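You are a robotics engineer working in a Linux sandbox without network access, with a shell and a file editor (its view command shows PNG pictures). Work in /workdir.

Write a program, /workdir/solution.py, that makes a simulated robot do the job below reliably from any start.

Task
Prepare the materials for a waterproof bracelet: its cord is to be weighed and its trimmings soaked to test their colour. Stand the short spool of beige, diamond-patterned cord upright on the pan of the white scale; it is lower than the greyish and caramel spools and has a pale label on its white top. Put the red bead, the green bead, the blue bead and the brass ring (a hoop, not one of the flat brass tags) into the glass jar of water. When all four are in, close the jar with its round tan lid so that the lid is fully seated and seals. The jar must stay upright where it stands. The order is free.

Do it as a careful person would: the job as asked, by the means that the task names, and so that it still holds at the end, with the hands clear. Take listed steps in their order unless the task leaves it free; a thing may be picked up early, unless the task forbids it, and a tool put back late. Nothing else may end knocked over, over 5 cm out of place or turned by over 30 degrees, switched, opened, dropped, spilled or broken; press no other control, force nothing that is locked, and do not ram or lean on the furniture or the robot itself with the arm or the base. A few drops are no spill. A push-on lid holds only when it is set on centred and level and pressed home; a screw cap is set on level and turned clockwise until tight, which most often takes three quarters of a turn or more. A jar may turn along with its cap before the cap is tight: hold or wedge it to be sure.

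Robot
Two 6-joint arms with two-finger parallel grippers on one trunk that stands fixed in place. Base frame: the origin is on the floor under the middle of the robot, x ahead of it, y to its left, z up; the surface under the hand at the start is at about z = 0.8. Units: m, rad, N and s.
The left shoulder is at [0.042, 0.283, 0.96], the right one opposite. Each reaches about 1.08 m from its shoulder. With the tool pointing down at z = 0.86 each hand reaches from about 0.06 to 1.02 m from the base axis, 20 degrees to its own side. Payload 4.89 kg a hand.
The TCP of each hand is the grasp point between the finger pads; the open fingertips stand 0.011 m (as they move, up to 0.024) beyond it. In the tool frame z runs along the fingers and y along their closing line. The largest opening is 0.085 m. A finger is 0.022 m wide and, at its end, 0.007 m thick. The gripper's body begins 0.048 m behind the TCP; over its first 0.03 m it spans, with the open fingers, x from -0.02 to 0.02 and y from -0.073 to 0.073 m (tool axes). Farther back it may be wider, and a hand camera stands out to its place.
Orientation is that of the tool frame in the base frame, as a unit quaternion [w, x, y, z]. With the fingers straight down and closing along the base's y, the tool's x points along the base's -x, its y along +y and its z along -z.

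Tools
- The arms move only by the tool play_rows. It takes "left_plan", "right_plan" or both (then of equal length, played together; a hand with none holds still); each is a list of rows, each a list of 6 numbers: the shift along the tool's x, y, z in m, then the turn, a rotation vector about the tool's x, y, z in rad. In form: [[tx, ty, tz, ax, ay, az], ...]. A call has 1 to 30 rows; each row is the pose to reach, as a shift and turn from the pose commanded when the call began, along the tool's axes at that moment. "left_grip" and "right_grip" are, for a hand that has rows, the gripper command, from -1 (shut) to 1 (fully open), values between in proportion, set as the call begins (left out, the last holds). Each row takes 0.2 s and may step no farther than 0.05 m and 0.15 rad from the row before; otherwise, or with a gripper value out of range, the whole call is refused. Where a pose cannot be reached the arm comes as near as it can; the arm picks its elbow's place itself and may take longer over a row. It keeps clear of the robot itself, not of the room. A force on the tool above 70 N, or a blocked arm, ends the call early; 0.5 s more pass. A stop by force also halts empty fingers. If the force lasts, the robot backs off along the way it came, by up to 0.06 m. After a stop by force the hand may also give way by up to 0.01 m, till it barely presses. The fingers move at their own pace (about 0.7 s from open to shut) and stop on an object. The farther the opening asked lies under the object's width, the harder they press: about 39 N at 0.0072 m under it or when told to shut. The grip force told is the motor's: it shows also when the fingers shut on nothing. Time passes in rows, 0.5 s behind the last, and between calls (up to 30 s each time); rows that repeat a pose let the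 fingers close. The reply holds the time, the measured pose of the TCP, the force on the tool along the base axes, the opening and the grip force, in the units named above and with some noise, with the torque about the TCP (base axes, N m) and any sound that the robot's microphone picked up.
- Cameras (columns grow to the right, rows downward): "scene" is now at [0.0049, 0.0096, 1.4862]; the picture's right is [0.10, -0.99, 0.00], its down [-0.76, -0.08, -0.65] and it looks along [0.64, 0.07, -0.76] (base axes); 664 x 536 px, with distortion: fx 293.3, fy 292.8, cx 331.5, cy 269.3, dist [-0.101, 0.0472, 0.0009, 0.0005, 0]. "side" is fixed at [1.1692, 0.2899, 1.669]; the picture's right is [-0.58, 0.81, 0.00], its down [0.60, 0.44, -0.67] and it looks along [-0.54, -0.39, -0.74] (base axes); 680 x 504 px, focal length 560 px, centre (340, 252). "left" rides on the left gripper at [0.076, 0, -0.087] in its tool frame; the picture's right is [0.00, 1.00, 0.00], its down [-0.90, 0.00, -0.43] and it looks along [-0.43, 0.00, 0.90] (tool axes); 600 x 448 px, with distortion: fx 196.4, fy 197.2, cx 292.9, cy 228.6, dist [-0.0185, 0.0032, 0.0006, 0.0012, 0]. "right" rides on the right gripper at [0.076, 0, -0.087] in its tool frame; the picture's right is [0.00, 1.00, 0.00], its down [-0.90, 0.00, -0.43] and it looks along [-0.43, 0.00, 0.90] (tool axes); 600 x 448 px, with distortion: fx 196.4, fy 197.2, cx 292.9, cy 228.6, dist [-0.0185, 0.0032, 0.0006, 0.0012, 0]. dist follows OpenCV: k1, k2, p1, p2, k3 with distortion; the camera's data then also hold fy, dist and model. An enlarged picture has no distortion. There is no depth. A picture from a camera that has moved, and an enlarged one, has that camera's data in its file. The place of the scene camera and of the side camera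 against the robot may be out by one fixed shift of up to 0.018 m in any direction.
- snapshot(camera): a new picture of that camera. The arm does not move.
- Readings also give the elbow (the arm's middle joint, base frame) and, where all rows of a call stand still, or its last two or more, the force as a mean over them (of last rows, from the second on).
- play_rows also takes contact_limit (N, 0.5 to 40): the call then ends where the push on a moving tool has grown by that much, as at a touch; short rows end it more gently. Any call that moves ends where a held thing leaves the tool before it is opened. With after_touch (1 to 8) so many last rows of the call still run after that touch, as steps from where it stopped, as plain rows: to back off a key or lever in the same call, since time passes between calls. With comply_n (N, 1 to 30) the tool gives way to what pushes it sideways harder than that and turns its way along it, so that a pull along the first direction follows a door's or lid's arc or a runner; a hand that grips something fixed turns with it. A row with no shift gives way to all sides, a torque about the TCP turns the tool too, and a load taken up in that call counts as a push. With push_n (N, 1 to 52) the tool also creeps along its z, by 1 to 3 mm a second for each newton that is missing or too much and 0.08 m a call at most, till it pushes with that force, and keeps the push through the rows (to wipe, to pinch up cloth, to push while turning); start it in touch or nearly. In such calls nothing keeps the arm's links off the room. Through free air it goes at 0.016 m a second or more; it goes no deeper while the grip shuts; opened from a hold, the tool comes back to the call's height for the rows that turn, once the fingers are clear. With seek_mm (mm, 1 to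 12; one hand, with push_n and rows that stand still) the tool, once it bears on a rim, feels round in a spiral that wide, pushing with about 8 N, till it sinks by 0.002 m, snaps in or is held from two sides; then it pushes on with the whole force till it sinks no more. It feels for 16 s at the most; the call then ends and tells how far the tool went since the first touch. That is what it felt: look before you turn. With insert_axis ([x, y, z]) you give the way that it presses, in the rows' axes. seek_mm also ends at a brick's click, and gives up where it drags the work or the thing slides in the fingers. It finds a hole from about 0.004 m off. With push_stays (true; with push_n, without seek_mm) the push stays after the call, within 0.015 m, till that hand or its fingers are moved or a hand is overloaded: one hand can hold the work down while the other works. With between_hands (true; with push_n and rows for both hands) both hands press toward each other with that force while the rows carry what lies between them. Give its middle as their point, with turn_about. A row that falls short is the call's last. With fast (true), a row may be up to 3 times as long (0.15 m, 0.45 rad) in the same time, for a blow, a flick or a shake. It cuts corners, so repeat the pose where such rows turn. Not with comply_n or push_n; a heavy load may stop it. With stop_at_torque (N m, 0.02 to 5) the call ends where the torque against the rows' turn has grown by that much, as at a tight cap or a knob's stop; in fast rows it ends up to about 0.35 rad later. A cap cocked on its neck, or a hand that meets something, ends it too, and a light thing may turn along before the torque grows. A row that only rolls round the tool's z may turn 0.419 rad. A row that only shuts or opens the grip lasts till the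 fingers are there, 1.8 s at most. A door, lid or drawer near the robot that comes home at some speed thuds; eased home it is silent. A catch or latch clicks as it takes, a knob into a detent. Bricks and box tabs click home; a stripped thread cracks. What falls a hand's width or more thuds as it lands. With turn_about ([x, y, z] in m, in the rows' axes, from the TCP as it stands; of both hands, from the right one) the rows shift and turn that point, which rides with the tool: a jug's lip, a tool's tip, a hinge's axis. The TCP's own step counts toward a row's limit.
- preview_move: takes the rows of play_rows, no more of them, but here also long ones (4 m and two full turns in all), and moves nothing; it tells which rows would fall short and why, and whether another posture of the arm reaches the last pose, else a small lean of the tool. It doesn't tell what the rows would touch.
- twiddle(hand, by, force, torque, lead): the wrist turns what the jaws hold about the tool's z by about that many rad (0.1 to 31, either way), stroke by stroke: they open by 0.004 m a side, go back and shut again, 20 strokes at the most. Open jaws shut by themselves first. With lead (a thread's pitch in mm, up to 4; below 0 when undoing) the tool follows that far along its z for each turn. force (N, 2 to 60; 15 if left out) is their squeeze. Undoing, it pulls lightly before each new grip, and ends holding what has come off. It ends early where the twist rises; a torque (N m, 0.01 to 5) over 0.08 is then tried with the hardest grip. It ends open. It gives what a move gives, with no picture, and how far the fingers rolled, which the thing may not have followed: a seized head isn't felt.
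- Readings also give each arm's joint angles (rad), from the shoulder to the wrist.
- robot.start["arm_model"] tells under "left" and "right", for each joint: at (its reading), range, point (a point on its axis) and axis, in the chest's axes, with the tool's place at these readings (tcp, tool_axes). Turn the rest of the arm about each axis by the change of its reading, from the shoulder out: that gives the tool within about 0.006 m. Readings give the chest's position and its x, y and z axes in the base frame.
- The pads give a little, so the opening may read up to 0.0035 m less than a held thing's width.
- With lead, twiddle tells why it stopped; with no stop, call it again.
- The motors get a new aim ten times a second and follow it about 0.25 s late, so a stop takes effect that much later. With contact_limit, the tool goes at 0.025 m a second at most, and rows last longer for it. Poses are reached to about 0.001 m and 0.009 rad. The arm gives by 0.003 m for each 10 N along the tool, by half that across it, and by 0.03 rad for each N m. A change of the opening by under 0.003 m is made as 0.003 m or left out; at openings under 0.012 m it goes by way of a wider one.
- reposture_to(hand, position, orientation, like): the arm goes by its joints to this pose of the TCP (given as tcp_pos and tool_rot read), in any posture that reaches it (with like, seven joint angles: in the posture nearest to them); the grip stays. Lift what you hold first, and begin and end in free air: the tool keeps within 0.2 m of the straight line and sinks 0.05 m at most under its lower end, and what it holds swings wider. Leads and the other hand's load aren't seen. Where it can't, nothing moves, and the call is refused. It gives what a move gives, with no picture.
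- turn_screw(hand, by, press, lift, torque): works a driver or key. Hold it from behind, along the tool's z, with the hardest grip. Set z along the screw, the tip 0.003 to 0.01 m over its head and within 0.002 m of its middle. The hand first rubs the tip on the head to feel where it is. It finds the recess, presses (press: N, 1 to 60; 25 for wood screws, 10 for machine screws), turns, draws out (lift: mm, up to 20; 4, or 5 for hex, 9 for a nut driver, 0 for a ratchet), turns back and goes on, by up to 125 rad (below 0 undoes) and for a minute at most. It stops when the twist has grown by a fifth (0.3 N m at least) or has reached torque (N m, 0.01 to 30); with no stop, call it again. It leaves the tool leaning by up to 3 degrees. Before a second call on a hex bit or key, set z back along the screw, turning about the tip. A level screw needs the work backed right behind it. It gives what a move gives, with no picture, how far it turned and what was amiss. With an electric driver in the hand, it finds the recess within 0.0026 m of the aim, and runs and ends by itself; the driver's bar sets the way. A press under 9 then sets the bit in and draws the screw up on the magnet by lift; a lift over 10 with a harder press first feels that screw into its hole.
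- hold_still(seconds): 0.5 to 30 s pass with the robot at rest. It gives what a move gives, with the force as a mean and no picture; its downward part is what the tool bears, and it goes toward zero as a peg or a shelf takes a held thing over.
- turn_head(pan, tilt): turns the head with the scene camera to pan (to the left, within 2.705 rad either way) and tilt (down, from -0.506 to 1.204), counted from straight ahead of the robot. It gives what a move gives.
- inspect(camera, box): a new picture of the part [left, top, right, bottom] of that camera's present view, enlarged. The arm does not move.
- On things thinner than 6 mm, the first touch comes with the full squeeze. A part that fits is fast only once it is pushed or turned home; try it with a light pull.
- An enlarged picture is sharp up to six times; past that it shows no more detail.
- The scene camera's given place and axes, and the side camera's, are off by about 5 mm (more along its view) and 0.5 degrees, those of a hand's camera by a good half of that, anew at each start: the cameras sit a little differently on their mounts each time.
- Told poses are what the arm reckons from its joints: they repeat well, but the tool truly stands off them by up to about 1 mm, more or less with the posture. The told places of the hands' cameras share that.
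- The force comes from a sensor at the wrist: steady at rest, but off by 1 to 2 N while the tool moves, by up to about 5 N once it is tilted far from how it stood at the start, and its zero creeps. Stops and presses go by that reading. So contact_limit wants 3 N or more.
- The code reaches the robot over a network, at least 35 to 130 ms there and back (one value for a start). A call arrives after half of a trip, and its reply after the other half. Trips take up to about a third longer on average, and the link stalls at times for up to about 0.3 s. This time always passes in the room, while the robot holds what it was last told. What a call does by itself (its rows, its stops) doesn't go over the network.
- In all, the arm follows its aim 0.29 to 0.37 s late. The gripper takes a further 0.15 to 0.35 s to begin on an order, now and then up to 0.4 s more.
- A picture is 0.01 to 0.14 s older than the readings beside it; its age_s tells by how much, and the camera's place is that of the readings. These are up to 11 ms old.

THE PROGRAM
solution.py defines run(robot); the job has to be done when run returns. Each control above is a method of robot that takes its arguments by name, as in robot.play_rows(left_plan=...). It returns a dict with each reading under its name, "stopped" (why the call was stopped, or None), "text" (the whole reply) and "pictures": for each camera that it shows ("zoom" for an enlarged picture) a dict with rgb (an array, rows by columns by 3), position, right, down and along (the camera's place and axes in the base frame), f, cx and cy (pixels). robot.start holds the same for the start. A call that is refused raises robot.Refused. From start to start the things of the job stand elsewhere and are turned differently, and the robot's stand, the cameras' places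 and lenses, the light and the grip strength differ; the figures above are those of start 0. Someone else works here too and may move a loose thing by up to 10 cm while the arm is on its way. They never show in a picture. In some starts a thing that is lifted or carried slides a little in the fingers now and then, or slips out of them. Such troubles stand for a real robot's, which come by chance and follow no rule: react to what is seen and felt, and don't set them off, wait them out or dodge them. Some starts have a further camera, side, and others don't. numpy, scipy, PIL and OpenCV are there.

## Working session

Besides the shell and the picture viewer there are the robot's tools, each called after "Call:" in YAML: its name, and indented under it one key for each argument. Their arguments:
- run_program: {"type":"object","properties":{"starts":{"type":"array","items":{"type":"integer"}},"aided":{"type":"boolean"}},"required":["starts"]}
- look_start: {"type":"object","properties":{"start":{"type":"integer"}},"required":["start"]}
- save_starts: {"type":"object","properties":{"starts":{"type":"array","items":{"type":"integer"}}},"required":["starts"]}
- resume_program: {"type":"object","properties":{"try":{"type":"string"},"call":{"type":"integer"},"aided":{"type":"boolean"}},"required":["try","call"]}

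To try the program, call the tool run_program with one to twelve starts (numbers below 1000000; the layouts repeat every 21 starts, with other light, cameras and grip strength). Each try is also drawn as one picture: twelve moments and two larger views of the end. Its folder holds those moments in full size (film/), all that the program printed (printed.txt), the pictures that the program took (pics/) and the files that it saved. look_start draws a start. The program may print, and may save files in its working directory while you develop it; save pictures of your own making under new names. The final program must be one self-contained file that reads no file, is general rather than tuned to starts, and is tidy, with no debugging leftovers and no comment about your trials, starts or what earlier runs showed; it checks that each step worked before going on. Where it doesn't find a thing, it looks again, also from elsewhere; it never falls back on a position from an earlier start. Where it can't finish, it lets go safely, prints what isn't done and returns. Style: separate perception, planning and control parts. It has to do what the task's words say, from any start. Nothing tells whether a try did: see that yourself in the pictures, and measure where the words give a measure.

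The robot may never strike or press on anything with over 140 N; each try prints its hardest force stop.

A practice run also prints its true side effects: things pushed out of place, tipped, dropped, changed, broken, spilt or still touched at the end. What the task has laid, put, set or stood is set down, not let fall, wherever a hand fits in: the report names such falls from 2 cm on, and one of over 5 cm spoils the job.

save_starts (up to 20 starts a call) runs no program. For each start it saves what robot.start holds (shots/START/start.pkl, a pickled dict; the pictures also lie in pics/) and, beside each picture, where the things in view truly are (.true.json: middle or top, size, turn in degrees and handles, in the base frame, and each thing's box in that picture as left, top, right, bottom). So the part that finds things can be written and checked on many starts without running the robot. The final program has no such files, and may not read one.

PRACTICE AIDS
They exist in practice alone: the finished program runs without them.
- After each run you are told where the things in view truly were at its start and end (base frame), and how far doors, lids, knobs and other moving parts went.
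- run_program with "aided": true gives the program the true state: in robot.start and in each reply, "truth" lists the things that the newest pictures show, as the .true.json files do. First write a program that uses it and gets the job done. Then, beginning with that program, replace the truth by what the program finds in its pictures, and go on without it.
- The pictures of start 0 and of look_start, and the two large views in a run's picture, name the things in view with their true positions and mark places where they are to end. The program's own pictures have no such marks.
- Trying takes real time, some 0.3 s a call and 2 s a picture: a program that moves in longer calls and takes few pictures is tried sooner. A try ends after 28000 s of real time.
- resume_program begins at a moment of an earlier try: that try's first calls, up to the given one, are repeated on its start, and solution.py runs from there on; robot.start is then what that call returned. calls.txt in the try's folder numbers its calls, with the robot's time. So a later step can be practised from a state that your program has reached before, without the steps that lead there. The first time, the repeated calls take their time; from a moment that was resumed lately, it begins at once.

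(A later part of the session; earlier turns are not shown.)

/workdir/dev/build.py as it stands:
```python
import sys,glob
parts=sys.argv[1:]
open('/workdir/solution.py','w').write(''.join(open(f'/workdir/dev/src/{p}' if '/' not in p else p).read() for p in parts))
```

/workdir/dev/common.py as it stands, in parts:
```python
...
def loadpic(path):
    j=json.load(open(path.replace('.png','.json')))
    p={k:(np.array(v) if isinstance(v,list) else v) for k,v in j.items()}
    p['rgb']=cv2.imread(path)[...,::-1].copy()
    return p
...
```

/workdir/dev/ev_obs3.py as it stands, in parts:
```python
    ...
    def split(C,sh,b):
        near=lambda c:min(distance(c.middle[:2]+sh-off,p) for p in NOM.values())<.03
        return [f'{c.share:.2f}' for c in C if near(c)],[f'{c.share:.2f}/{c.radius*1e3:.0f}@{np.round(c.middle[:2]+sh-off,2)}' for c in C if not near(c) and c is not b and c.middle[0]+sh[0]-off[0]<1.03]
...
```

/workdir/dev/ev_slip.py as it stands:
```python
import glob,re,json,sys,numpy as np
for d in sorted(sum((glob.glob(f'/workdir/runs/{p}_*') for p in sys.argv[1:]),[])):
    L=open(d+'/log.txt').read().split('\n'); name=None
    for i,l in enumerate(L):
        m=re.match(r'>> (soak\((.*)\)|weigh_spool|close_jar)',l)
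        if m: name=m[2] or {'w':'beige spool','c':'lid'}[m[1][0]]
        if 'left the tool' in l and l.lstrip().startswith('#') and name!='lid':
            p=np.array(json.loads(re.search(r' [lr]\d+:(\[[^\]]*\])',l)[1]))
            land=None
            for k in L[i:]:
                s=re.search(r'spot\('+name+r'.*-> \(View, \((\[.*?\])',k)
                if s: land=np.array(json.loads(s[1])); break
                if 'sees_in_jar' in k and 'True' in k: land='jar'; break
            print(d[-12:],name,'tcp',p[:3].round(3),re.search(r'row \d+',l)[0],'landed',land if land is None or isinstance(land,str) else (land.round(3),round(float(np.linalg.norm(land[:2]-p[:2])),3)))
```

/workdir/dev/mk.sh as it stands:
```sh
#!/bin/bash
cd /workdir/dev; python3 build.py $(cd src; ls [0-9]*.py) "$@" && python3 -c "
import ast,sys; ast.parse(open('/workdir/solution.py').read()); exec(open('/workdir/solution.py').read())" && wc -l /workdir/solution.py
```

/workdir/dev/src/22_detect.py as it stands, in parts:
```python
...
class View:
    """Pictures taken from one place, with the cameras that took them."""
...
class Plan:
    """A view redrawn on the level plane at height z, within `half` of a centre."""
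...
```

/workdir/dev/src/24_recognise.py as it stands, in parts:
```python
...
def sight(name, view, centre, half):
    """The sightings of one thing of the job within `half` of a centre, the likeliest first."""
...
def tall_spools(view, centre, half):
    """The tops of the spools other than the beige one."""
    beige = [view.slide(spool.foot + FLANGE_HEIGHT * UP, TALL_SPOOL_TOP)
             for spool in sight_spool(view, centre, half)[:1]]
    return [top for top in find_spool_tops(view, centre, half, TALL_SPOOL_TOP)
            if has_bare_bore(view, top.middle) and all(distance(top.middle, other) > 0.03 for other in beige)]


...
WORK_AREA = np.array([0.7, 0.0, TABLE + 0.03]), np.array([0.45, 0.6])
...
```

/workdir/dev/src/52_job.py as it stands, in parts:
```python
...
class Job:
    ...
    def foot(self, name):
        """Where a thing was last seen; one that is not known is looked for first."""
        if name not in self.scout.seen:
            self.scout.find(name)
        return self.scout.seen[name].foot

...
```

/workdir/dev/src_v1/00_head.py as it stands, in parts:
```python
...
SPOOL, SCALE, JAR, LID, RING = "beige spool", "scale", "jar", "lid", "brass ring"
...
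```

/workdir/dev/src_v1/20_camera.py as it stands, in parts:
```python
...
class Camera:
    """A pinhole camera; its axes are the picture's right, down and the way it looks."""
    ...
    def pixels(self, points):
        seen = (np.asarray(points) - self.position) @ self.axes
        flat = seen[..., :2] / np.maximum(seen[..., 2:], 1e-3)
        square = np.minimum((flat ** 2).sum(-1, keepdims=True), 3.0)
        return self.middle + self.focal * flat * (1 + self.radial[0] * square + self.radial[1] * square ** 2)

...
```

Call:
run_program:
  starts: [2,14,10]
  aided: true

```text
start 2: the program ran to its end; ended at 677 s after 345 calls; force stops 0; side effects: none; picture: runs/032_start2/film.png
truly, at the start (base frame, m): beige diamond cord spool middle [0.922, 0.085, 0.843], turned -82.0 degrees; scale pan top [0.878, -0.325, 0.844], turned -90.0 degrees; red bead middle [0.518, 0.247, 0.808], turned 68.0 degrees; glass storage jar middle [0.566, -0.106, 0.857], turned -96.0 degrees; green bead middle [0.547, 0.069, 0.808], turned 98.0 degrees; blue bead middle [0.543, 0.166, 0.808], turned -20.0 degrees; brass lead ring middle [0.676, 0.072, 0.802], turned -65.0 degrees; pink camouflage cord spool middle [0.778, 0.168, 0.859], turned -63.0 degrees; lid middle [0.6, -0.23, 0.813], turned -90.0 degrees; white cord spool middle [0.797, 0.316, 0.856], turned -90.0 degrees
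truly, at the end (base frame, m): beige diamond cord spool middle [0.879, -0.327, 0.887], turned -80.0 degrees; scale pan top [0.878, -0.325, 0.844], turned -90.0 degrees; red bead middle [0.532, -0.113, 0.815], turned 20.0 degrees; glass storage jar middle [0.566, -0.106, 0.857], turned -95.0 degrees; green bead middle [0.567, -0.073, 0.813], turned 110.0 degrees; blue bead middle [0.592, -0.109, 0.815], turned -71.0 degrees; brass lead ring middle [0.566, -0.107, 0.807], turned -67.0 degrees; sealer's switch middle [0.782, -0.604, 0.858], slid to 0.0 (shut 0.0, open 0.016)
truly, parts that move: sealer's switch slides from 0 (shut) to 16 (open) mm: 0 at the start, 0 to 0 on the way, 0 at the end; scale's ON key slides from 0 (shut) to 4 (open) mm: -0 at the start, -0 to -0 on the way, -0 at the end; scale's ZERO key slides from 0 (shut) to 4 (open) mm: -0 at the start, -0 to -0 on the way, -0 at the end; scale's gram and metre key slides from 0 (shut) to 4 (open) mm: -0 at the start, -0 to -0 on the way, -0 at the end; scale pan slides from -2 (shut) to 8 (open) mm: -0 at the start, -0 to 0.4 on the way, 0.4 at the end; sealer's wire guard turns from 0 (shut) to 105 (open) degrees: -0 at the start, -0 to -0 on the way, -0 at the end; jig's thumb screw turns from 0 (shut) to 90 (open) degrees: 0 at the start, 0 to 0 on the way, 0 at the end; jig's sliding post slides from 0 (shut) to 80 (open) mm: 0 at the start, 0 to 0 on the way, 0 at the end
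All done.

start 14: the program ran to its end; ended at 759 s after 379 calls; force stops 0; side effects: none; picture: runs/032_start14/film.png
truly, at the start (base frame, m): beige diamond cord spool middle [0.867, 0.055, 0.843], turned 14.0 degrees; scale pan top [0.828, -0.325, 0.844], turned -90.0 degrees; red bead middle [0.38, 0.066, 0.808], turned 134.0 degrees; glass storage jar middle [0.571, -0.091, 0.857], turned 104.0 degrees; green bead middle [0.45, 0.21, 0.808], turned -127.0 degrees; blue bead middle [0.512, 0.221, 0.808], turned 67.0 degrees; brass lead ring middle [0.676, -0.179, 0.802], turned 39.0 degrees; pink camouflage cord spool middle [0.728, 0.168, 0.859], turned -63.0 degrees; white cord spool middle [0.747, 0.316, 0.856], turned -90.0 degrees; lid middle [0.55, -0.23, 0.813], turned -90.0 degrees; pink camouflage cord end middle [0.784, 0.172, 0.804]
truly, at the end (base frame, m): beige diamond cord spool middle [0.83, -0.324, 0.887], turned 15.0 degrees; scale pan top [0.828, -0.325, 0.844], turned -90.0 degrees; red bead middle [0.558, -0.113, 0.813], turned -177.0 degrees; glass storage jar middle [0.571, -0.092, 0.857], turned 104.0 degrees; green bead middle [0.579, -0.057, 0.813], turned -115.0 degrees; blue bead middle [0.573, -0.091, 0.815], turned 62.0 degrees; brass lead ring middle [0.571, -0.094, 0.807], turned 39.0 degrees; sealer's switch middle [0.732, -0.604, 0.858], slid to 0.0 (shut 0.0, open 0.016); sealer's wire guard middle [0.797, -0.575, 0.882], turned to -0.0 degrees (shut 0.0, open 105.0); scale's gram and metre key middle [0.713, -0.391, 0.838], slid to -0.0 (shut 0.0, open 0.004)
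truly, parts that move: sealer's switch slides from 0 (shut) to 16 (open) mm: 0 at the start, 0 to 0 on the way, 0 at the end; sealer's wire guard turns from 0 (shut) to 105 (open) degrees: -0 at the start, -0 to -0 on the way, -0 at the end; scale's gram and metre key slides from 0 (shut) to 4 (open) mm: -0 at the start, -0 to -0 on the way, -0 at the end; scale's ON key slides from 0 (shut) to 4 (open) mm: -0 at the start, -0 to -0 on the way, -0 at the end; scale's ZERO key slides from 0 (shut) to 4 (open) mm: -0 at the start, -0 to -0 on the way, -0 at the end; scale pan slides from -2 (shut) to 8 (open) mm: -0 at the start, -0 to 0.4 on the way, 0.4 at the end; jig's thumb screw turns from 0 (shut) to 90 (open) degrees: 0 at the start, 0 to 0 on the way, 0 at the end; jig's sliding post slides from 0 (shut) to 80 (open) mm: 0 at the start, 0 to 0 on the way, 0 at the end
blue bead in the jar: the fingers did not close on it
All done.

start 10: the program ran to its end; ended at 751 s after 394 calls; force stops 0; side effects: none; picture: runs/032_start10/film.png
truly, at the start (base frame, m): beige diamond cord spool middle [0.822, 0.093, 0.843], turned -174.0 degrees; scale pan top [0.779, -0.275, 0.844], turned -90.0 degrees; red bead middle [0.337, -0.001, 0.808], turned 14.0 degrees; glass storage jar middle [0.527, 0.16, 0.857], turned -130.0 degrees; green bead middle [0.371, 0.227, 0.808], turned -168.0 degrees; blue bead middle [0.373, 0.155, 0.808], turned -106.0 degrees; brass lead ring middle [0.345, -0.156, 0.802], turned -83.0 degrees; lid middle [0.5, -0.18, 0.813], turned -90.0 degrees; pink camouflage cord spool middle [0.678, 0.218, 0.859], turned -63.0 degrees; scale's ON key middle [0.663, -0.285, 0.838], slid to -0.0 (shut 0.0, open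 0.004); scale's ZERO key middle [0.663, -0.313, 0.838], slid to -0.0 (shut 0.0, open 0.004); scale's gram and metre key middle [0.663, -0.341, 0.838], slid to -0.0 (shut 0.0, open 0.004); white cord spool middle [0.697, 0.366, 0.856], turned -90.0 degrees; scale pan middle [0.779, -0.275, 0.841], slid to -0.0 (shut -0.002, open 0.008); cord scale middle [0.745, -0.275, 0.815], turned -90.0 degrees; pink camouflage cord end middle [0.734, 0.222, 0.804]
truly, at the end (base frame, m): beige diamond cord spool middle [0.782, -0.275, 0.887], turned -174.0 degrees; scale pan top [0.779, -0.275, 0.844], turned -90.0 degrees; red bead middle [0.548, 0.141, 0.815], turned -55.0 degrees; glass storage jar middle [0.526, 0.16, 0.857], turned -130.0 degrees; green bead middle [0.502, 0.138, 0.815], turned -124.0 degrees; blue bead middle [0.531, 0.129, 0.813], turned 5.0 degrees; brass lead ring middle [0.528, 0.163, 0.807], turned 43.0 degrees; sealer's switch middle [0.682, -0.554, 0.858], slid to 0.0 (shut 0.0, open 0.016); press lever middle [0.78, -0.805, 1.07], turned to -0.0 degrees (shut 0.0, open 72.0); sealer's wire guard middle [0.748, -0.525, 0.882], turned to -0.0 degrees (shut 0.0, open 105.0); press ram middle [0.745, -0.77, 0.93], slid to 0.0 (shut -0.001, open 0.024); white cord spool middle [0.697, 0.366, 0.856], turned -90.0 degrees; scale's gram and metre key middle [0.663, -0.341, 0.838], slid to -0.0 (shut 0.0, open 0.004)
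truly, parts that move: scale's ON key slides from 0 (shut) to 4 (open) mm: -0 at the start, -0 to -0 on the way, -0 at the end; scale's ZERO key slides from 0 (shut) to 4 (open) mm: -0 at the start, -0 to -0 on the way, -0 at the end; scale's gram and metre key slides from 0 (shut) to 4 (open) mm: -0 at the start, -0 to -0 on the way, -0 at the end; scale pan slides from -2 (shut) to 8 (open) mm: -0 at the start, -0 to 0.5 on the way, 0.4 at the end; sealer's switch slides from 0 (shut) to 16 (open) mm: 0 at the start, 0 to 0 on the way, 0 at the end; press lever turns from 0 (shut) to 72 (open) degrees: -0 at the start, -0 to -0 on the way, -0 at the end; sealer's wire guard turns from 0 (shut) to 105 (open) degrees: -0 at the start, -0 to -0 on the way, -0 at the end; press ram slides from -1 (shut) to 24 (open) mm: 0 at the start, 0 to 0 on the way, 0 at the end
brass ring in the jar: stopped in row 6 (right hand): the held thing left the tool; the commanded pose is now the measured one
brass ring in the jar: stopped in row 6 (right hand): the held thing left the tool; the commanded pose is now the measured one
blue bead in the jar: the blue bead is no longer where it was
All done.
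```

```bash
cd /workdir; for d in runs/032_*; do echo == $d; grep -B2 "plan_release" $d/log.txt | grep "_grip=" | sed 's/ \+#[0-9]* t=[0-9.]* play//; s/[lr]5:\[[^]]*\]//' | tr '\n' '|' | cut -c1-800; echo; grep ">> drag_lid\|>> take_lid_off\|>> carry_lid\|touch_lid() ->\|snap\|^!!" $d/log.txt | cut -c1-130; done; d=runs/032_start10; for n in $(grep -n "left the tool" $d/log.txt | grep "#" | cut -d: -f1); do sed -n "$((n-2)),$((n))p" $d/log.txt | cut -c1-170; done; python3 dev/ev_slip.py 032
```

```text
== runs/032_start10
 right_grip=-0.52  F[-0.4,-0.8,4.3] w0.0295 g23.0 | right_grip=-0.36  F[0.2,-0.3,0.1] w0.0295 g17.1 | right_grip=-0.52  F[0.1,-0.5,4.0] w0.0301 g22.0 | right_grip=-0.34  F[0.3,-0.2,-0.2] w0.0301 g16.7 | right_grip=-0.52  F[-0.2,-0.4,3.1] w0.0295 g23.9 | right_grip=-0.36  F[-0.5,-1.3,4.6] w0.0295 g17.0 | right_grip=-0.74  F[-0.7,-0.9,3.7] w0.0196 g22.0 | right_grip=-0.59  F[-0.7,-0.7,3.5] w0.0196 g17.1 | left_grip=-0.74  F[0.2,0.5,3.6] w0.0196 g21.9 | left_grip=-0.59  F[0.1,0.6,3.4] w0.0196 g17.2 | left_grip=-0.74  F[-0.1,0.7,4.2] w0.0196 g22.0 | left_grip=-0.59  F[0.0,0.6,3.9] w0.0196 g17.4 |

!! soak: stopped in row 6 (right hand): the held thing left the tool; the commanded pose is now the measured one
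!! soak: stopped in row 6 (right hand): the held thing left the tool; the commanded pose is now the measured one
!! soak: the blue bead is no longer where it was
>> drag_lid([0.4788, -0.1999, 0.8])
   touch_lid() -> (right, 0.0001)
>> carry_lid([0.4785, -0.2001, 0.8], [0.5261, 0.1598, 0.9055], (0.6100), <(13, 3)>, <(13,)>)
      #294 t=572.0 play contact_limit=5.00 l9:[0.5258,0.229,0.9331,1.5723,0.0004,-0.6001] F[-0.5,0.9,-0.3] w0.0308 g0.7 r9:[0.5265
>> take_lid_off()
>> carry_lid([0.5258, 0.1602, 0.9055], [0.4258, 0.0602, 0.8], (0.6100), <(13, 3)>, <(13,)>)
>> carry_lid([0.4253, 0.0605, 0.8], [0.5255, 0.16, 0.9055], (0.6100), <(13, 3)>, <(13,)>)
      #368 t=703.4 play  l6:[0.504,0.2407,0.9337,1.8349,0.1576,-0.5756] F[-0.2,0.2,0.0] w0.0236 g0.0 r6:[0.5474,0.0798,0.9347,-1.3
   touch_lid() -> (left, -0.0002)
   touch_lid() -> (left, -0.0000)
== runs/032_start14
 right_grip=-0.52  F[-0.5,-1.2,4.9] w0.0296 g43.0 | right_grip=-0.36  F[0.9,-0.8,0.3] w0.0296 g20.9 | left_grip=-0.74  F[0.3,0.0,3.1] w0.0197 g33.1 | left_grip=-0.59  F[0.3,0.2,3.6] w0.0197 g20.7 | left_grip=-0.74  F[0.0,0.6,3.4] w0.0197 g34.0 | left_grip=-0.59  F[0.1,0.2,3.8] w0.0197 g20.9 | left_grip=-0.74  F[-0.2,-0.3,2.9] w0.0197 g34.3 | left_grip=-0.59  F[0.0,0.2,3.2] w0.0197 g20.7 |

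!! soak: the fingers did not close on it
>> drag_lid([0.5292, -0.2512, 0.8])
   touch_lid() -> (right, -0.0003)
>> carry_lid([0.5293, -0.2502, 0.8], [0.5704, -0.0916, 0.9055], (0.5500), <(13, 3)>, <(13,)>)
      #277 t=568.8 play  l6:[0.4918,-0.0634,0.9334,-3.4937,0.4993,-0.1854] F[-1.0,0.4,-0.9] w0.0235 g0.0 r6:[0.6491,-0.1202,0.9343
>> take_lid_off()
>> carry_lid([0.5697, -0.0922, 0.9055], [0.4697, -0.1922, 0.8], (0.6100), <(13, 3)>, <(13,)>)
>> carry_lid([0.4699, -0.1927, 0.8], [0.571, -0.0923, 0.9055], (0.6100), <(13, 3)>, <(13,)>)
      #352 t=708.0 play contact_limit=5.00 l9:[0.5527,-0.025,0.9332,1.8366,0.1626,-0.5766] F[-1.4,3.1,-1.1] w0.0235 g0.4 r9:[0.589
   touch_lid() -> (right, -0.0011)
   touch_lid() -> (right, -0.0010)
== runs/032_start2
 left_grip=-0.52  F[-0.7,1.1,3.7] w0.0296 g32.3 | left_grip=-0.36  F[-0.4,0.6,3.0] w0.0296 g19.6 | left_grip=-0.74  F[-0.9,0.5,3.7] w0.0197 g31.2 | left_grip=-0.59  F[-0.9,0.2,3.8] w0.0197 g18.3 | left_grip=-0.74  F[-1.7,-0.5,3.9] w0.0197 g30.4 | left_grip=-0.59  F[-1.7,-0.2,4.1] w0.0197 g19.1 | left_grip=-0.74  F[-0.8,0.5,3.5] w0.0197 g30.4 | left_grip=-0.59  F[-0.9,0.4,3.9] w0.0197 g18.6 |

>> drag_lid([0.5789, -0.251, 0.8])
   touch_lid() -> (right, -0.0000)
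>> carry_lid([0.5792, -0.2502, 0.8], [0.5661, -0.1064, 0.9055], (0.7800), <(13, 3)>, <(13,)>)
>> take_lid_off()
>> carry_lid([0.5651, -0.1071, 0.9055], [0.5451, -0.2471, 0.8], (0.6100), <(13, 3)>, <(13,)>)
>> carry_lid([0.5448, -0.246, 0.8], [0.5662, -0.1062, 0.9055], (0.6100), <(13, 3)>, <(13,)>)
      #318 t=625.9 play contact_limit=5.00 l9:[0.5029,-0.0768,0.9333,-3.5803,0.5431,-0.2417] F[-2.6,-0.1,-0.9] w0.0244 g0.1 r9:[0.
   touch_lid() -> (right, -0.0012)
   touch_lid() -> (right, -0.0011)
   plan_low_leg([0.3431, -0.1558, 0.8238, -0.002, 0.0, 0.0], [0.5266, 0.1604, 0.8], 0.0354) -> ([0.3431, -0.1558, 0.8638, -0.002, 0.0, 0.0], [0.4634, 0.0513, 0.8638, -0.0
      #95 t=184.8 play  r5:[0.3431,-0.1559,0.8637,-0.002,0.0,0.0] F[-0.3,-0.2,-0.4] w0.0295 g17.4 
      #96 t=188.1 play contact_limit=5.00 r18:[0.3776,-0.097,0.8635,-0.002,-0.0,-0.002] F[0.1,-0.9,-0.3] w0.0229 g0.1 stopped in row 6 (right hand): the held thing left t
   plan_low_leg([0.3751, -0.0859, 0.8239, 0.006, 0.006, 0.004], [0.5263, 0.1603, 0.8], 0.0354) -> ([0.3751, -0.0859, 0.8639, 0.006, 0.006, 0.004], [0.4637, 0.0584, 0.8639
      #117 t=229.3 play  r5:[0.3751,-0.0858,0.8646,0.006,0.006,0.004] F[1.1,-0.9,-0.6] w0.0301 g15.9 
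      #118 t=232.1 play contact_limit=5.00 r14:[0.4036,-0.0387,0.8635,0.006,0.004,0.002] F[-0.5,-0.8,-0.2] w0.0232 g0.1 stopped in row 6 (right hand): the held thing left
/032_start10 brass ring tcp [ 0.378 -0.097  0.864] row 6 landed (array([ 0.375, -0.086,  0.8  ]), 0.011)
/032_start10 brass ring tcp [ 0.404 -0.039  0.864] row 6 landed (array([ 0.419, -0.038,  0.8  ]), 0.015)
```

```bash
cd /workdir; d=runs/032_start10; n=$(grep -n "snap" $d/log.txt | tail -1 | cut -d: -f1); sed -n "$((n-2)),$((n+1))p" $d/log.txt | sed 's/:\[[^]]*\]/ /g' | cut -c1-260; sed -n "$n,\$p" $d/log.txt | grep "contact_limit" | cut -c1-140; echo; for d in runs/030_*; do grep "heard:.*snap" $d/log.txt | sed 's/:\[[^]]*\]/ /g; s/ \+#[0-9]* t=[0-9.]* play//' | cut -c1-130; done
```

```text
   centre_lid([0.5255, 0.16, 0.9055]) -> None
      #367 t=700.7 play contact_limit=5.00 l9  F[-0.7,2.6,0.4] w0.0236 g0.6 r9  F[1.4,-1.7,0.3] w0.0239 g0.5 stopped in row 9 (left hand): the force on the tool changed by as much as was asked; the commanded pose now lies on the row's line, as far along as th
      #368 t=703.4 play  l6  F[-0.2,0.2,0.0] w0.0236 g0.0 r6  F[0.5,-0.2,0.3] w0.0239 g0.0 heard: snap
      #369 t=704.9 play  l4  F[-0.2,1.3,-0.3] w0.0236 g0.0 r4  F[0.5,-0.2,0.4] w0.0239 g0.0 
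      #379 t=724.2 play contact_limit=3.00 l11:[0.5254,0.1598,0.9545,-0.002,0.0,0.004] F[0.1,0.6,1.4] w0.0 g22.9 stopped in row 10 (left han
      #380 t=726.3 play contact_limit=32.00 l11:[0.5254,0.1597,0.9544,-0.002,0.0,0.004] F[-0.2,0.5,2.7] w0.0 g22.6 stopped in row 8 (left ha
      #386 t=735.8 play contact_limit=3.00 l11:[0.5259,0.1606,0.9547,-0.002,0.0,0.004] F[0.8,1.0,0.7] w0.0 g23.0 stopped in row 10 (left han

 contact_limit=32.00 l11  F[-1.3,0.0,2.6] w0.0 heard: snap | stopped in row 10 (left hand): the force on the tool changed by as mu
 contact_limit=32.00 l11  F[-0.8,-0.1,2.5] w0.0 heard: snap | stopped in row 9 (left hand): the force on the tool changed by as mu
  l6  F[-0.4,-0.6,-0.1] w0.0235 r6  F[-0.6,-1.0,-0.1] w0.0244 heard: snap
  l6  F[0.5,-2.2,-0.4] w0.0234 r6  F[-0.4,0.0,-0.8] w0.0234 heard: snap
 contact_limit=32.00 r11  F[-1.2,0.1,2.7] w0.0 heard: snap | stopped in row 10 (right hand): the force on the tool changed by as m
 contact_limit=5.00 l9  F[-0.6,2.3,-1.2] w0.0239 r9  F[2.1,0.2,0.9] w0.0237 heard: snap | stopped in row 9 (left hand): the force 
  l6  F[0.8,3.2,0.3] w0.0237 r6  F[-0.2,0.3,0.0] w0.024 heard: snap
 contact_limit=5.00 l9  F[-0.6,3.3,0.1] w0.0235 r9  F[1.2,-3.0,-1.5] w0.0235 heard: snap | stopped in row 9 (left hand): the force
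 contact_limit=5.00 l9  F[-0.8,3.4,-0.7] w0.0237 r9  F[-0.8,-3.3,-0.6] w0.0239 heard: snap | stopped in row 9 (right hand): the fo
 contact_limit=5.00 l9  F[-0.5,0.9,-1.0] w0.0238 r9  F[0.9,-2.3,-1.4] w0.0203 heard: snap | stopped in row 9 (right hand): the for
  l6  F[0.7,-0.4,0.5] w0.0228 r6  F[0.2,-0.7,-0.7] w0.0236 heard: snap
 contact_limit=5.00 l9  F[-2.9,0.8,-0.1] w0.0236 r9  F[2.9,0.1,2.0] w0.0244 heard: snap | stopped in row 9 (right hand): the force
```

```bash
cd /workdir/dev; ./mk.sh; cd ..; awk 'length>120' solution.py | wc -l; grep -n "print(\|open(\|truth\|log(\|sleep" solution.py | grep -v "np.log"; python3 - <<'E'
import ast,re,collections
s=open('/workdir/solution.py').read(); t=ast.parse(s)
names=[n.name for n in ast.walk(t) if isinstance(n,(ast.FunctionDef,ast.ClassDef))]
names+=[x.id for n in t.body if isinstance(n,ast.Assign) for g in n.targets for x in ast.walk(g) if isinstance(x,ast.Name)]
names+=[(a.asname or a.name) for n in t.body if isinstance(n,(ast.Import,ast.ImportFrom)) for a in n.names]
print('unused:',[n for n in set(names) if len(re.findall(r'\b'+n+r'\b',s))<2 and n!='__init__'])
E
grep -n "#" solution.py | grep -v "# ---" | cut -c1-150; md5sum solution.py; cp solution.py dev/final_candidate.py
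```

```text
1476 /workdir/solution.py
0
1172:        print(f"{goal}: {trouble}")
1476:    print("Not done: " + ", ".join(undone) if undone else "All done.")
unused: ['run']
22:# Sizes of the things of the job; heights are those of their tops in the base frame.
29:LID_RISE = 0.1055  # from lying on the table to being seated on the jar
47:# Geometry
48:#
49:# A pose is [x, y, z, roll, lean_x, lean_y]: the tool points down with its camera toward the robot,
50:# is rolled about the vertical and is then leaned, so that the fingers point toward `lean` by the
51:# length of that vector.
131:# Perception
132:#
133:# Pictures are redrawn as plans: views from straight above onto a level plane, at true scale, with
134:# colours as shares of the table's own.  Things are found in the plan at the height of their tops.
438:# A sighting tells where a thing's foot is and, for the spool and the scale, how it is turned.
557:# Planning
558:#
559:# Obstacles are upright cylinders [x, y, radius, top].
744:# The spool is wider than the jaws open: it is pinched with one finger in its bore and the other
745:# outside its upper flange.  The inner finger holds only on the wall between two notches.
808:# The lid too is wider than the jaws open: the open fingers of each hand form a V, and the two
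809:# hands cradle the lid between them.
812:CRADLE_CORNER = np.array([PAD_HALF_WIDTH, 0.0, finger_reach(CRADLE_OPENING)])  # what touches the lid
876:# Control
880:BRISK, GENTLE, CREEPING = 0.04, 0.015, 0.003  # the length of a row
1012:# The job
1016:WIDE, CLOSE = 0.12, 0.03  # how far beyond a thing's own size a look reaches
1058:        if name == SPOOL:  # from above, the neighbours look the same
1164:SQUEEZE, PRESSES = 16, (32, 40)  # the forces with which the lid is held and pressed home
1215:    # The spool
1259:    # The trimmings
1283:        body.grip(body.opening(hand) - 0.0022, hand)  # a round thing that is squeezed hard can shoot away
1316:    # The lid
49ec9386a3aa00a9115017284f686228  solution.py
```

Call:
run_program:
  starts: [212,218,222,224,210,220]

```text
start 212: the program ran to its end; ended at 540 s after 273 calls; force stops 0; side effects: none; picture: runs/033_start212/film.png
truly, at the start (base frame, m): beige diamond cord spool middle [0.922, 0.085, 0.843], turned -82.0 degrees; scale pan top [0.879, -0.325, 0.844], turned -90.0 degrees; red bead middle [0.518, 0.247, 0.808], turned 68.0 degrees; glass storage jar middle [0.566, -0.106, 0.857], turned -95.0 degrees; green bead middle [0.547, 0.069, 0.808], turned 98.0 degrees; blue bead middle [0.543, 0.166, 0.808], turned -20.0 degrees; brass lead ring middle [0.676, 0.072, 0.802], turned -65.0 degrees; pink camouflage cord spool middle [0.778, 0.168, 0.859], turned -63.0 degrees; white cord spool middle [0.797, 0.316, 0.856], turned -90.0 degrees; lid middle [0.6, -0.23, 0.813], turned -90.0 degrees
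truly, at the end (base frame, m): beige diamond cord spool middle [0.877, -0.326, 0.887], turned -81.0 degrees; scale pan top [0.878, -0.325, 0.844], turned -90.0 degrees; red bead middle [0.577, -0.141, 0.815], turned 13.0 degrees; glass storage jar middle [0.566, -0.106, 0.857], turned -95.0 degrees; green bead middle [0.56, -0.082, 0.815], turned 168.0 degrees; blue bead middle [0.557, -0.135, 0.813], turned 121.0 degrees; brass lead ring middle [0.566, -0.108, 0.807], turned -67.0 degrees; sealer's switch middle [0.782, -0.604, 0.858], slid to 0.0 (shut 0.0, open 0.016)
truly, parts that move: sealer's switch slides from 0 (shut) to 16 (open) mm: 0 at the start, 0 to 0 on the way, 0 at the end; scale's ON key slides from 0 (shut) to 4 (open) mm: -0 at the start, -0 to -0 on the way, -0 at the end; scale's ZERO key slides from 0 (shut) to 4 (open) mm: -0 at the start, -0 to -0 on the way, -0 at the end; scale's gram and metre key slides from 0 (shut) to 4 (open) mm: -0 at the start, -0 to -0 on the way, -0 at the end; scale pan slides from -2 (shut) to 8 (open) mm: -0 at the start, -0 to 0.5 on the way, 0.4 at the end; sealer's wire guard turns from 0 (shut) to 105 (open) degrees: -0 at the start, -0 to -0 on the way, -0 at the end; jig's thumb screw turns from 0 (shut) to 90 (open) degrees: 0 at the start, 0 to 0 on the way, 0 at the end; jig's sliding post slides from 0 (shut) to 80 (open) mm: 0 at the start, 0 to 0 on the way, 0 at the end
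All done.

start 218: the program ran to its end; ended at 546 s after 245 calls; force stops 0; side effects: none; picture: runs/033_start218/film.png
truly, at the start (base frame, m): beige diamond cord spool middle [0.869, 0.179, 0.845], turned -77.0 degrees; scale pan top [0.828, -0.225, 0.844], turned -90.0 degrees; red bead middle [0.476, 0.471, 0.808], turned 127.0 degrees; glass storage jar middle [0.584, -0.001, 0.857], turned -93.0 degrees; green bead middle [0.554, 0.459, 0.808], turned 151.0 degrees; blue bead middle [0.504, 0.229, 0.808], turned -113.0 degrees; brass lead ring middle [0.419, 0.225, 0.802], turned -104.0 degrees; pink camouflage cord spool middle [0.728, 0.268, 0.859], turned -63.0 degrees
truly, at the end (base frame, m): beige diamond cord spool middle [0.83, -0.225, 0.887], turned -108.0 degrees; scale pan top [0.828, -0.225, 0.844], turned -90.0 degrees; red bead middle [0.583, 0.022, 0.813], turned 43.0 degrees; glass storage jar middle [0.584, -0.001, 0.857], turned -93.0 degrees; green bead middle [0.567, -0.025, 0.813], turned 166.0 degrees; blue bead middle [0.588, -0.005, 0.815], turned -76.0 degrees; brass lead ring middle [0.586, -0.004, 0.807], turned -104.0 degrees; press lever middle [0.83, -0.755, 1.07], turned to -0.0 degrees (shut 0.0, open 72.0); sealer's switch middle [0.732, -0.504, 0.858], slid to 0.0 (shut 0.0, open 0.016); press ram middle [0.795, -0.72, 0.93], slid to 0.0 (shut -0.001, open 0.024); sealer's wire guard middle [0.797, -0.475, 0.882], turned to -0.0 degrees (shut 0.0, open 105.0); white cord spool middle [0.747, 0.416, 0.856], turned -90.0 degrees
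truly, parts that move: press lever turns from 0 (shut) to 72 (open) degrees: -0 at the start, -0 to -0 on the way, -0 at the end; sealer's switch slides from 0 (shut) to 16 (open) mm: 0 at the start, 0 to 0 on the way, 0 at the end; press ram slides from -1 (shut) to 24 (open) mm: 0 at the start, 0 to 0 on the way, 0 at the end; sealer's wire guard turns from 0 (shut) to 105 (open) degrees: -0 at the start, -0 to -0 on the way, -0 at the end; scale's ON key slides from 0 (shut) to 4 (open) mm: -0 at the start, -0 to -0 on the way, -0 at the end; scale's ZERO key slides from 0 (shut) to 4 (open) mm: -0 at the start, -0 to -0 on the way, -0 at the end; scale's gram and metre key slides from 0 (shut) to 4 (open) mm: -0 at the start, -0 to -0 on the way, -0 at the end; scale pan slides from -2 (shut) to 8 (open) mm: -0 at the start, -0 to 0.4 on the way, 0.4 at the end
All done.

start 222: the program ran to its end; ended at 527 s after 268 calls; force stops 0; side effects: none; picture: runs/033_start222/film.png
truly, at the start (base frame, m): beige diamond cord spool middle [0.971, 0.259, 0.843], turned -81.0 degrees; scale pan top [0.928, -0.175, 0.844], turned -90.0 degrees; red bead middle [0.785, 0.107, 0.808], turned 51.0 degrees; glass storage jar middle [0.896, 0.137, 0.857], turned 91.0 degrees; green bead middle [0.768, 0.488, 0.808], turned -50.0 degrees; blue bead middle [0.611, 0.185, 0.808], turned 159.0 degrees; brass lead ring middle [0.511, 0.093, 0.802], turned -53.0 degrees
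truly, at the end (base frame, m): beige diamond cord spool middle [0.931, -0.174, 0.887], turned -121.0 degrees; scale pan top [0.928, -0.175, 0.844], turned -90.0 degrees; red bead middle [0.894, 0.101, 0.815], turned -109.0 degrees; glass storage jar middle [0.896, 0.137, 0.857], turned 91.0 degrees; green bead middle [0.877, 0.151, 0.813], turned -43.0 degrees; blue bead middle [0.899, 0.137, 0.815], turned 136.0 degrees; brass lead ring middle [0.897, 0.137, 0.807], turned -52.0 degrees
truly, parts that move: scale's ON key slides from 0 (shut) to 4 (open) mm: -0 at the start, -0 to -0 on the way, -0 at the end; scale's ZERO key slides from 0 (shut) to 4 (open) mm: -0 at the start, -0 to -0 on the way, -0 at the end; scale's gram and metre key slides from 0 (shut) to 4 (open) mm: -0 at the start, -0 to -0 on the way, -0 at the end; scale pan slides from -2 (shut) to 8 (open) mm: -0 at the start, -0 to 0.6 on the way, 0.4 at the end; sealer's wire guard turns from 0 (shut) to 105 (open) degrees: -0 at the start, -0 to -0 on the way, -0 at the end; sealer's switch slides from 0 (shut) to 16 (open) mm: 0 at the start, 0 to 0 on the way, 0 at the end; jig's thumb screw turns from 0 (shut) to 90 (open) degrees: 0 at the start, 0 to 0 on the way, 0 at the end; jig's sliding post slides from 0 (shut) to 80 (open) mm: 0 at the start, 0 to 0 on the way, 0 at the end
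spool on the scale: stopped in row 10 (left hand): the held thing left the tool; the commanded pose is now the measured one
All done.

start 224: the program ran to its end; ended at 1084 s after 573 calls; force stops 0; side effects: none; picture: runs/033_start224/film.png
truly, at the start (base frame, m): beige diamond cord spool middle [0.867, 0.055, 0.843], turned 14.0 degrees; scale pan top [0.828, -0.325, 0.844], turned -90.0 degrees; red bead middle [0.38, 0.066, 0.808], turned 134.0 degrees; glass storage jar middle [0.571, -0.091, 0.857], turned 104.0 degrees; green bead middle [0.45, 0.21, 0.808], turned -127.0 degrees; blue bead middle [0.512, 0.221, 0.808], turned 67.0 degrees; brass lead ring middle [0.676, -0.179, 0.802], turned 39.0 degrees; lid middle [0.55, -0.23, 0.813], turned -90.0 degrees; scale's ON key middle [0.713, -0.335, 0.838], slid to -0.0 (shut 0.0, open 0.004); scale's ZERO key middle [0.713, -0.363, 0.838], slid to -0.0 (shut 0.0, open 0.004); scale's gram and metre key middle [0.713, -0.391, 0.838], slid to -0.0 (shut 0.0, open 0.004); cord scale middle [0.795, -0.325, 0.815], turned -90.0 degrees; scale pan middle [0.828, -0.325, 0.841], slid to -0.0 (shut -0.002, open 0.008); pink camouflage cord spool middle [0.728, 0.168, 0.859], turned -63.0 degrees
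truly, at the end (base frame, m): beige diamond cord spool middle [0.831, -0.326, 0.887], turned 14.0 degrees; scale pan top [0.828, -0.325, 0.844], turned -90.0 degrees; red bead middle [0.561, -0.111, 0.857], turned 103.0 degrees; glass storage jar middle [0.571, -0.091, 0.857], turned 104.0 degrees; green bead middle [0.731, -0.116, 0.808], turned -127.0 degrees; blue bead middle [0.587, -0.077, 0.858], turned 76.0 degrees; brass lead ring middle [0.57, -0.092, 0.807], turned 33.0 degrees; sealer's switch middle [0.732, -0.604, 0.858], slid to 0.0 (shut 0.0, open 0.016); sealer's wire guard middle [0.797, -0.575, 0.882], turned to -0.0 degrees (shut 0.0, open 105.0); scale's gram and metre key middle [0.713, -0.391, 0.838], slid to -0.0 (shut 0.0, open 0.004)
truly, parts that move: scale's ON key slides from 0 (shut) to 4 (open) mm: -0 at the start, -0 to -0 on the way, -0 at the end; scale's ZERO key slides from 0 (shut) to 4 (open) mm: -0 at the start, -0 to -0 on the way, -0 at the end; scale's gram and metre key slides from 0 (shut) to 4 (open) mm: -0 at the start, -0 to -0 on the way, -0 at the end; scale pan slides from -2 (shut) to 8 (open) mm: -0 at the start, -0 to 0.6 on the way, 0.4 at the end; sealer's switch slides from 0 (shut) to 16 (open) mm: 0 at the start, 0 to 0 on the way, 0 at the end; sealer's wire guard turns from 0 (shut) to 105 (open) degrees: -0 at the start, -0 to -0 on the way, -0 at the end; jig's thumb screw turns from 0 (shut) to 90 (open) degrees: 0 at the start, 0 to 0 on the way, 0 at the end; jig's sliding post slides from 0 (shut) to 80 (open) mm: 0 at the start, 0 to 0 on the way, 0 at the end
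green bead in the jar: stopped in row 13 (left hand): the held thing left the tool; the commanded pose is now the measured one
green bead in the jar: the green bead is nowhere to be seen
green bead in the jar: the green bead is nowhere to be seen
green bead in the jar: the green bead is nowhere to be seen
green bead in the jar: the green bead is nowhere to be seen
green bead in the jar: the green bead is nowhere to be seen
green bead in the jar: the green bead is nowhere to be seen
green bead in the jar: the green bead is nowhere to be seen
blue bead in the jar: the fingers did not close on it
blue bead in the jar: stopped in row 5 (left hand): the held thing left the tool; the commanded pose is now the measured one
Not done: green bead in the jar, jar closed

start 210: the program ran to its end; ended at 511 s after 250 calls; force stops 0; side effects: none; picture: runs/033_start210/film.png
truly, at the start (base frame, m): beige diamond cord spool middle [0.932, 0.063, 0.843], turned 60.0 degrees; scale pan top [0.878, -0.325, 0.844], turned -90.0 degrees; red bead middle [0.643, 0.202, 0.808], turned 12.0 degrees; glass storage jar middle [0.802, -0.097, 0.857], turned -65.0 degrees; green bead middle [0.591, 0.26, 0.808], turned -47.0 degrees; blue bead middle [0.586, -0.125, 0.808], turned -160.0 degrees; brass lead ring middle [0.499, -0.134, 0.802], turned 22.0 degrees; lid middle [0.6, -0.23, 0.813], turned -90.0 degrees; scale's ON key middle [0.763, -0.335, 0.838], slid to -0.0 (shut 0.0, open 0.004); scale's ZERO key middle [0.763, -0.363, 0.838], slid to -0.0 (shut 0.0, open 0.004); scale's gram and metre key middle [0.763, -0.391, 0.838], slid to -0.0 (shut 0.0, open 0.004); pink camouflage cord spool middle [0.778, 0.168, 0.859], turned -63.0 degrees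; cord scale middle [0.845, -0.325, 0.815], turned -90.0 degrees; scale pan middle [0.878, -0.325, 0.841], slid to -0.0 (shut -0.002, open 0.008); white cord spool middle [0.797, 0.316, 0.856], turned -90.0 degrees
truly, at the end (base frame, m): beige diamond cord spool middle [0.881, -0.325, 0.887], turned 40.0 degrees; scale pan top [0.878, -0.325, 0.844], turned -90.0 degrees; red bead middle [0.774, -0.088, 0.815], turned 74.0 degrees; glass storage jar middle [0.802, -0.097, 0.857], turned -64.0 degrees; green bead middle [0.81, -0.115, 0.815], turned 29.0 degrees; blue bead middle [0.789, -0.065, 0.815], turned 72.0 degrees; brass lead ring middle [0.802, -0.096, 0.807], turned 24.0 degrees; sealer's switch middle [0.782, -0.604, 0.858], slid to 0.0 (shut 0.0, open 0.016)
truly, parts that move: scale's ON key slides from 0 (shut) to 4 (open) mm: -0 at the start, -0 to -0 on the way, -0 at the end; scale's ZERO key slides from 0 (shut) to 4 (open) mm: -0 at the start, -0 to -0 on the way, -0 at the end; scale's gram and metre key slides from 0 (shut) to 4 (open) mm: -0 at the start, -0 to -0 on the way, -0 at the end; scale pan slides from -2 (shut) to 8 (open) mm: -0 at the start, -0 to 0.4 on the way, 0.4 at the end; sealer's switch slides from 0 (shut) to 16 (open) mm: 0 at the start, 0 to 0 on the way, 0 at the end; sealer's wire guard turns from 0 (shut) to 105 (open) degrees: -0 at the start, -0 to -0 on the way, -0 at the end; jig's thumb screw turns from 0 (shut) to 90 (open) degrees: 0 at the start, 0 to 0 on the way, 0 at the end; jig's sliding post slides from 0 (shut) to 80 (open) mm: 0 at the start, 0 to 0 on the way, 0 at the end
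All done.

start 220: the program ran to its end; ended at 685 s after 364 calls; force stops 0; side effects: none; picture: runs/033_start220/film.png
truly, at the start (base frame, m): beige diamond cord spool middle [0.822, 0.093, 0.843], turned -174.0 degrees; scale pan top [0.779, -0.275, 0.844], turned -90.0 degrees; red bead middle [0.337, -0.001, 0.808], turned 14.0 degrees; glass storage jar middle [0.527, 0.16, 0.857], turned -130.0 degrees; green bead middle [0.371, 0.227, 0.808], turned -168.0 degrees; blue bead middle [0.373, 0.155, 0.808], turned -106.0 degrees; brass lead ring middle [0.345, -0.156, 0.802], turned -83.0 degrees; pink camouflage cord spool middle [0.678, 0.218, 0.859], turned -63.0 degrees; white cord spool middle [0.697, 0.366, 0.856], turned -90.0 degrees; lid middle [0.5, -0.18, 0.813], turned -90.0 degrees; pink camouflage cord end middle [0.734, 0.222, 0.804]; scale's ON key middle [0.663, -0.285, 0.838], slid to -0.0 (shut 0.0, open 0.004)
truly, at the end (base frame, m): beige diamond cord spool middle [0.782, -0.276, 0.887], turned -175.0 degrees; scale pan top [0.778, -0.275, 0.844], turned -90.0 degrees; red bead middle [0.556, 0.152, 0.815], turned 131.0 degrees; glass storage jar middle [0.527, 0.16, 0.857], turned -130.0 degrees; green bead middle [0.496, 0.163, 0.815], turned -86.0 degrees; blue bead middle [0.521, 0.196, 0.815], turned -116.0 degrees; brass lead ring middle [0.528, 0.16, 0.807], turned 15.0 degrees; sealer's switch middle [0.682, -0.554, 0.858], slid to 0.0 (shut 0.0, open 0.016); press lever middle [0.78, -0.805, 1.07], turned to -0.0 degrees (shut 0.0, open 72.0); sealer's wire guard middle [0.748, -0.525, 0.882], turned to -0.0 degrees (shut 0.0, open 105.0); press ram middle [0.745, -0.77, 0.93], slid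 to 0.0 (shut -0.001, open 0.024); white cord spool middle [0.697, 0.366, 0.856], turned -90.0 degrees; scale's gram and metre key middle [0.663, -0.341, 0.838], slid to -0.0 (shut 0.0, open 0.004)
truly, parts that move: scale's ON key slides from 0 (shut) to 4 (open) mm: -0 at the start, -0 to -0 on the way, -0 at the end; sealer's switch slides from 0 (shut) to 16 (open) mm: 0 at the start, 0 to 0 on the way, 0 at the end; press lever turns from 0 (shut) to 72 (open) degrees: -0 at the start, -0 to -0 on the way, -0 at the end; sealer's wire guard turns from 0 (shut) to 105 (open) degrees: -0 at the start, -0 to -0 on the way, -0 at the end; press ram slides from -1 (shut) to 24 (open) mm: 0 at the start, 0 to 0 on the way, 0 at the end; scale's gram and metre key slides from 0 (shut) to 4 (open) mm: -0 at the start, -0 to -0 on the way, -0 at the end; scale's ZERO key slides from 0 (shut) to 4 (open) mm: -0 at the start, -0 to -0 on the way, -0 at the end; scale pan slides from -2 (shut) to 8 (open) mm: -0 at the start, -0 to 0.4 on the way, 0.4 at the end
spool on the scale: stopped in row 17 (left hand): the held thing left the tool; the commanded pose is now the measured one
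spool on the scale: stopped in row 7 (right hand): the held thing left the tool; the commanded pose is now the measured one
brass ring in the jar: stopped in row 7 (right hand): the held thing left the tool; the commanded pose is now the measured one
jar closed: the lid slipped out of the hands
All done.
```

```bash
cd /workdir/dev; cat > ev_224.py <<'E'
from ev_hover import *
d='/workdir/runs/033_start224'
F=[f for f in sorted(glob.glob(d+'/pics/*.png'),key=lambda f:int(f.split('/')[-1].split('_')[0])) if '/000_' not in f]
print(len(F))
bead=np.array([.731,-.116,.808]); P=[loadpic(f) for f in F]; C=[Camera(p) for p in P]
head=[i for i,c in enumerate(C) if c.position[2]>1.35]
groups=[head[i:i+4] for i in range(0,len(head),4)]
ims=[]
for g in groups[:3]:
    v=View([P[i] for i in g],[C[i] for i in g])
    print([F[i].split('/')[-1] for i in g][:1],[s.foot.round(3)[:2].tolist() for s in sight('green bead',v,*WORK_AREA)][:6])
    if g is groups[0]: print('tall',[(t.middle.round(3)[:2].tolist(),round(t.share,2)) for t in tall_spools(v,*WORK_AREA)]); print('scale',sight(SCALE,v,*WORK_AREA))
    if g is groups[1]:
        ims.append(Plan(v,bead,.2,.808,.001).colours); first=g[-1]
for i in range(first+1,first+24):
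    v=View([P[i]],[C[i]]); px=C[i].pixels(bead)
    if (px>0).all() and (px<C[i].size).all():
        print(F[i].split('/')[-1],C[i].position.round(2),[s.foot.round(3)[:2].tolist() for s in sight('green bead',v,bead,.13)],[s.foot.round(3)[:2].tolist() for s in sight('green bead',v,bead,.04)])
        if len(ims)<4: ims.append(Plan(v,bead,.2,.808,.001).colours)
cv2.imwrite('/tmp/a.png',np.hstack([np.clip(i[:400,:400]*200,0,255).astype(np.uint8)[::-1,::-1,::-1] for i in ims]))
E
python3 ev_224.py
```

```text
230
['002_zoom.png'] [[0.467, 0.227], [0.771, -0.345]]
tall [([0.995, 0.336], np.float64(0.56)), ([1.053, 0.062], np.float64(0.59)), ([0.976, 0.237], np.float64(0.62)), ([1.04, 0.493], np.float64(0.55)), ([0.882, 0.356], np.float64(0.49)), ([0.774, 0.337], np.float64(0.89)), ([0.76, 0.186], np.float64(0.58)), ([1.108, 0.176], np.float64(0.61))]
scale [Sighting(foot=array([ 0.84668544, -0.31811168,  0.844     ]), bearing=np.float64(0.009157740920005875))]
['196_zoom.png'] [[0.771, -0.345]]
['249_zoom.png'] [[0.771, -0.345]]
221_zoom.png [ 0.65 -0.2   1.08] [] []
225_zoom.png [0.65 0.   1.08] [] []
245_zoom.png [ 0.57 -0.09  1.07] [] []
249_zoom.png [ 0.   -0.02  1.48] [] []
251_zoom.png [ 0.   -0.02  1.48] [] []
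```

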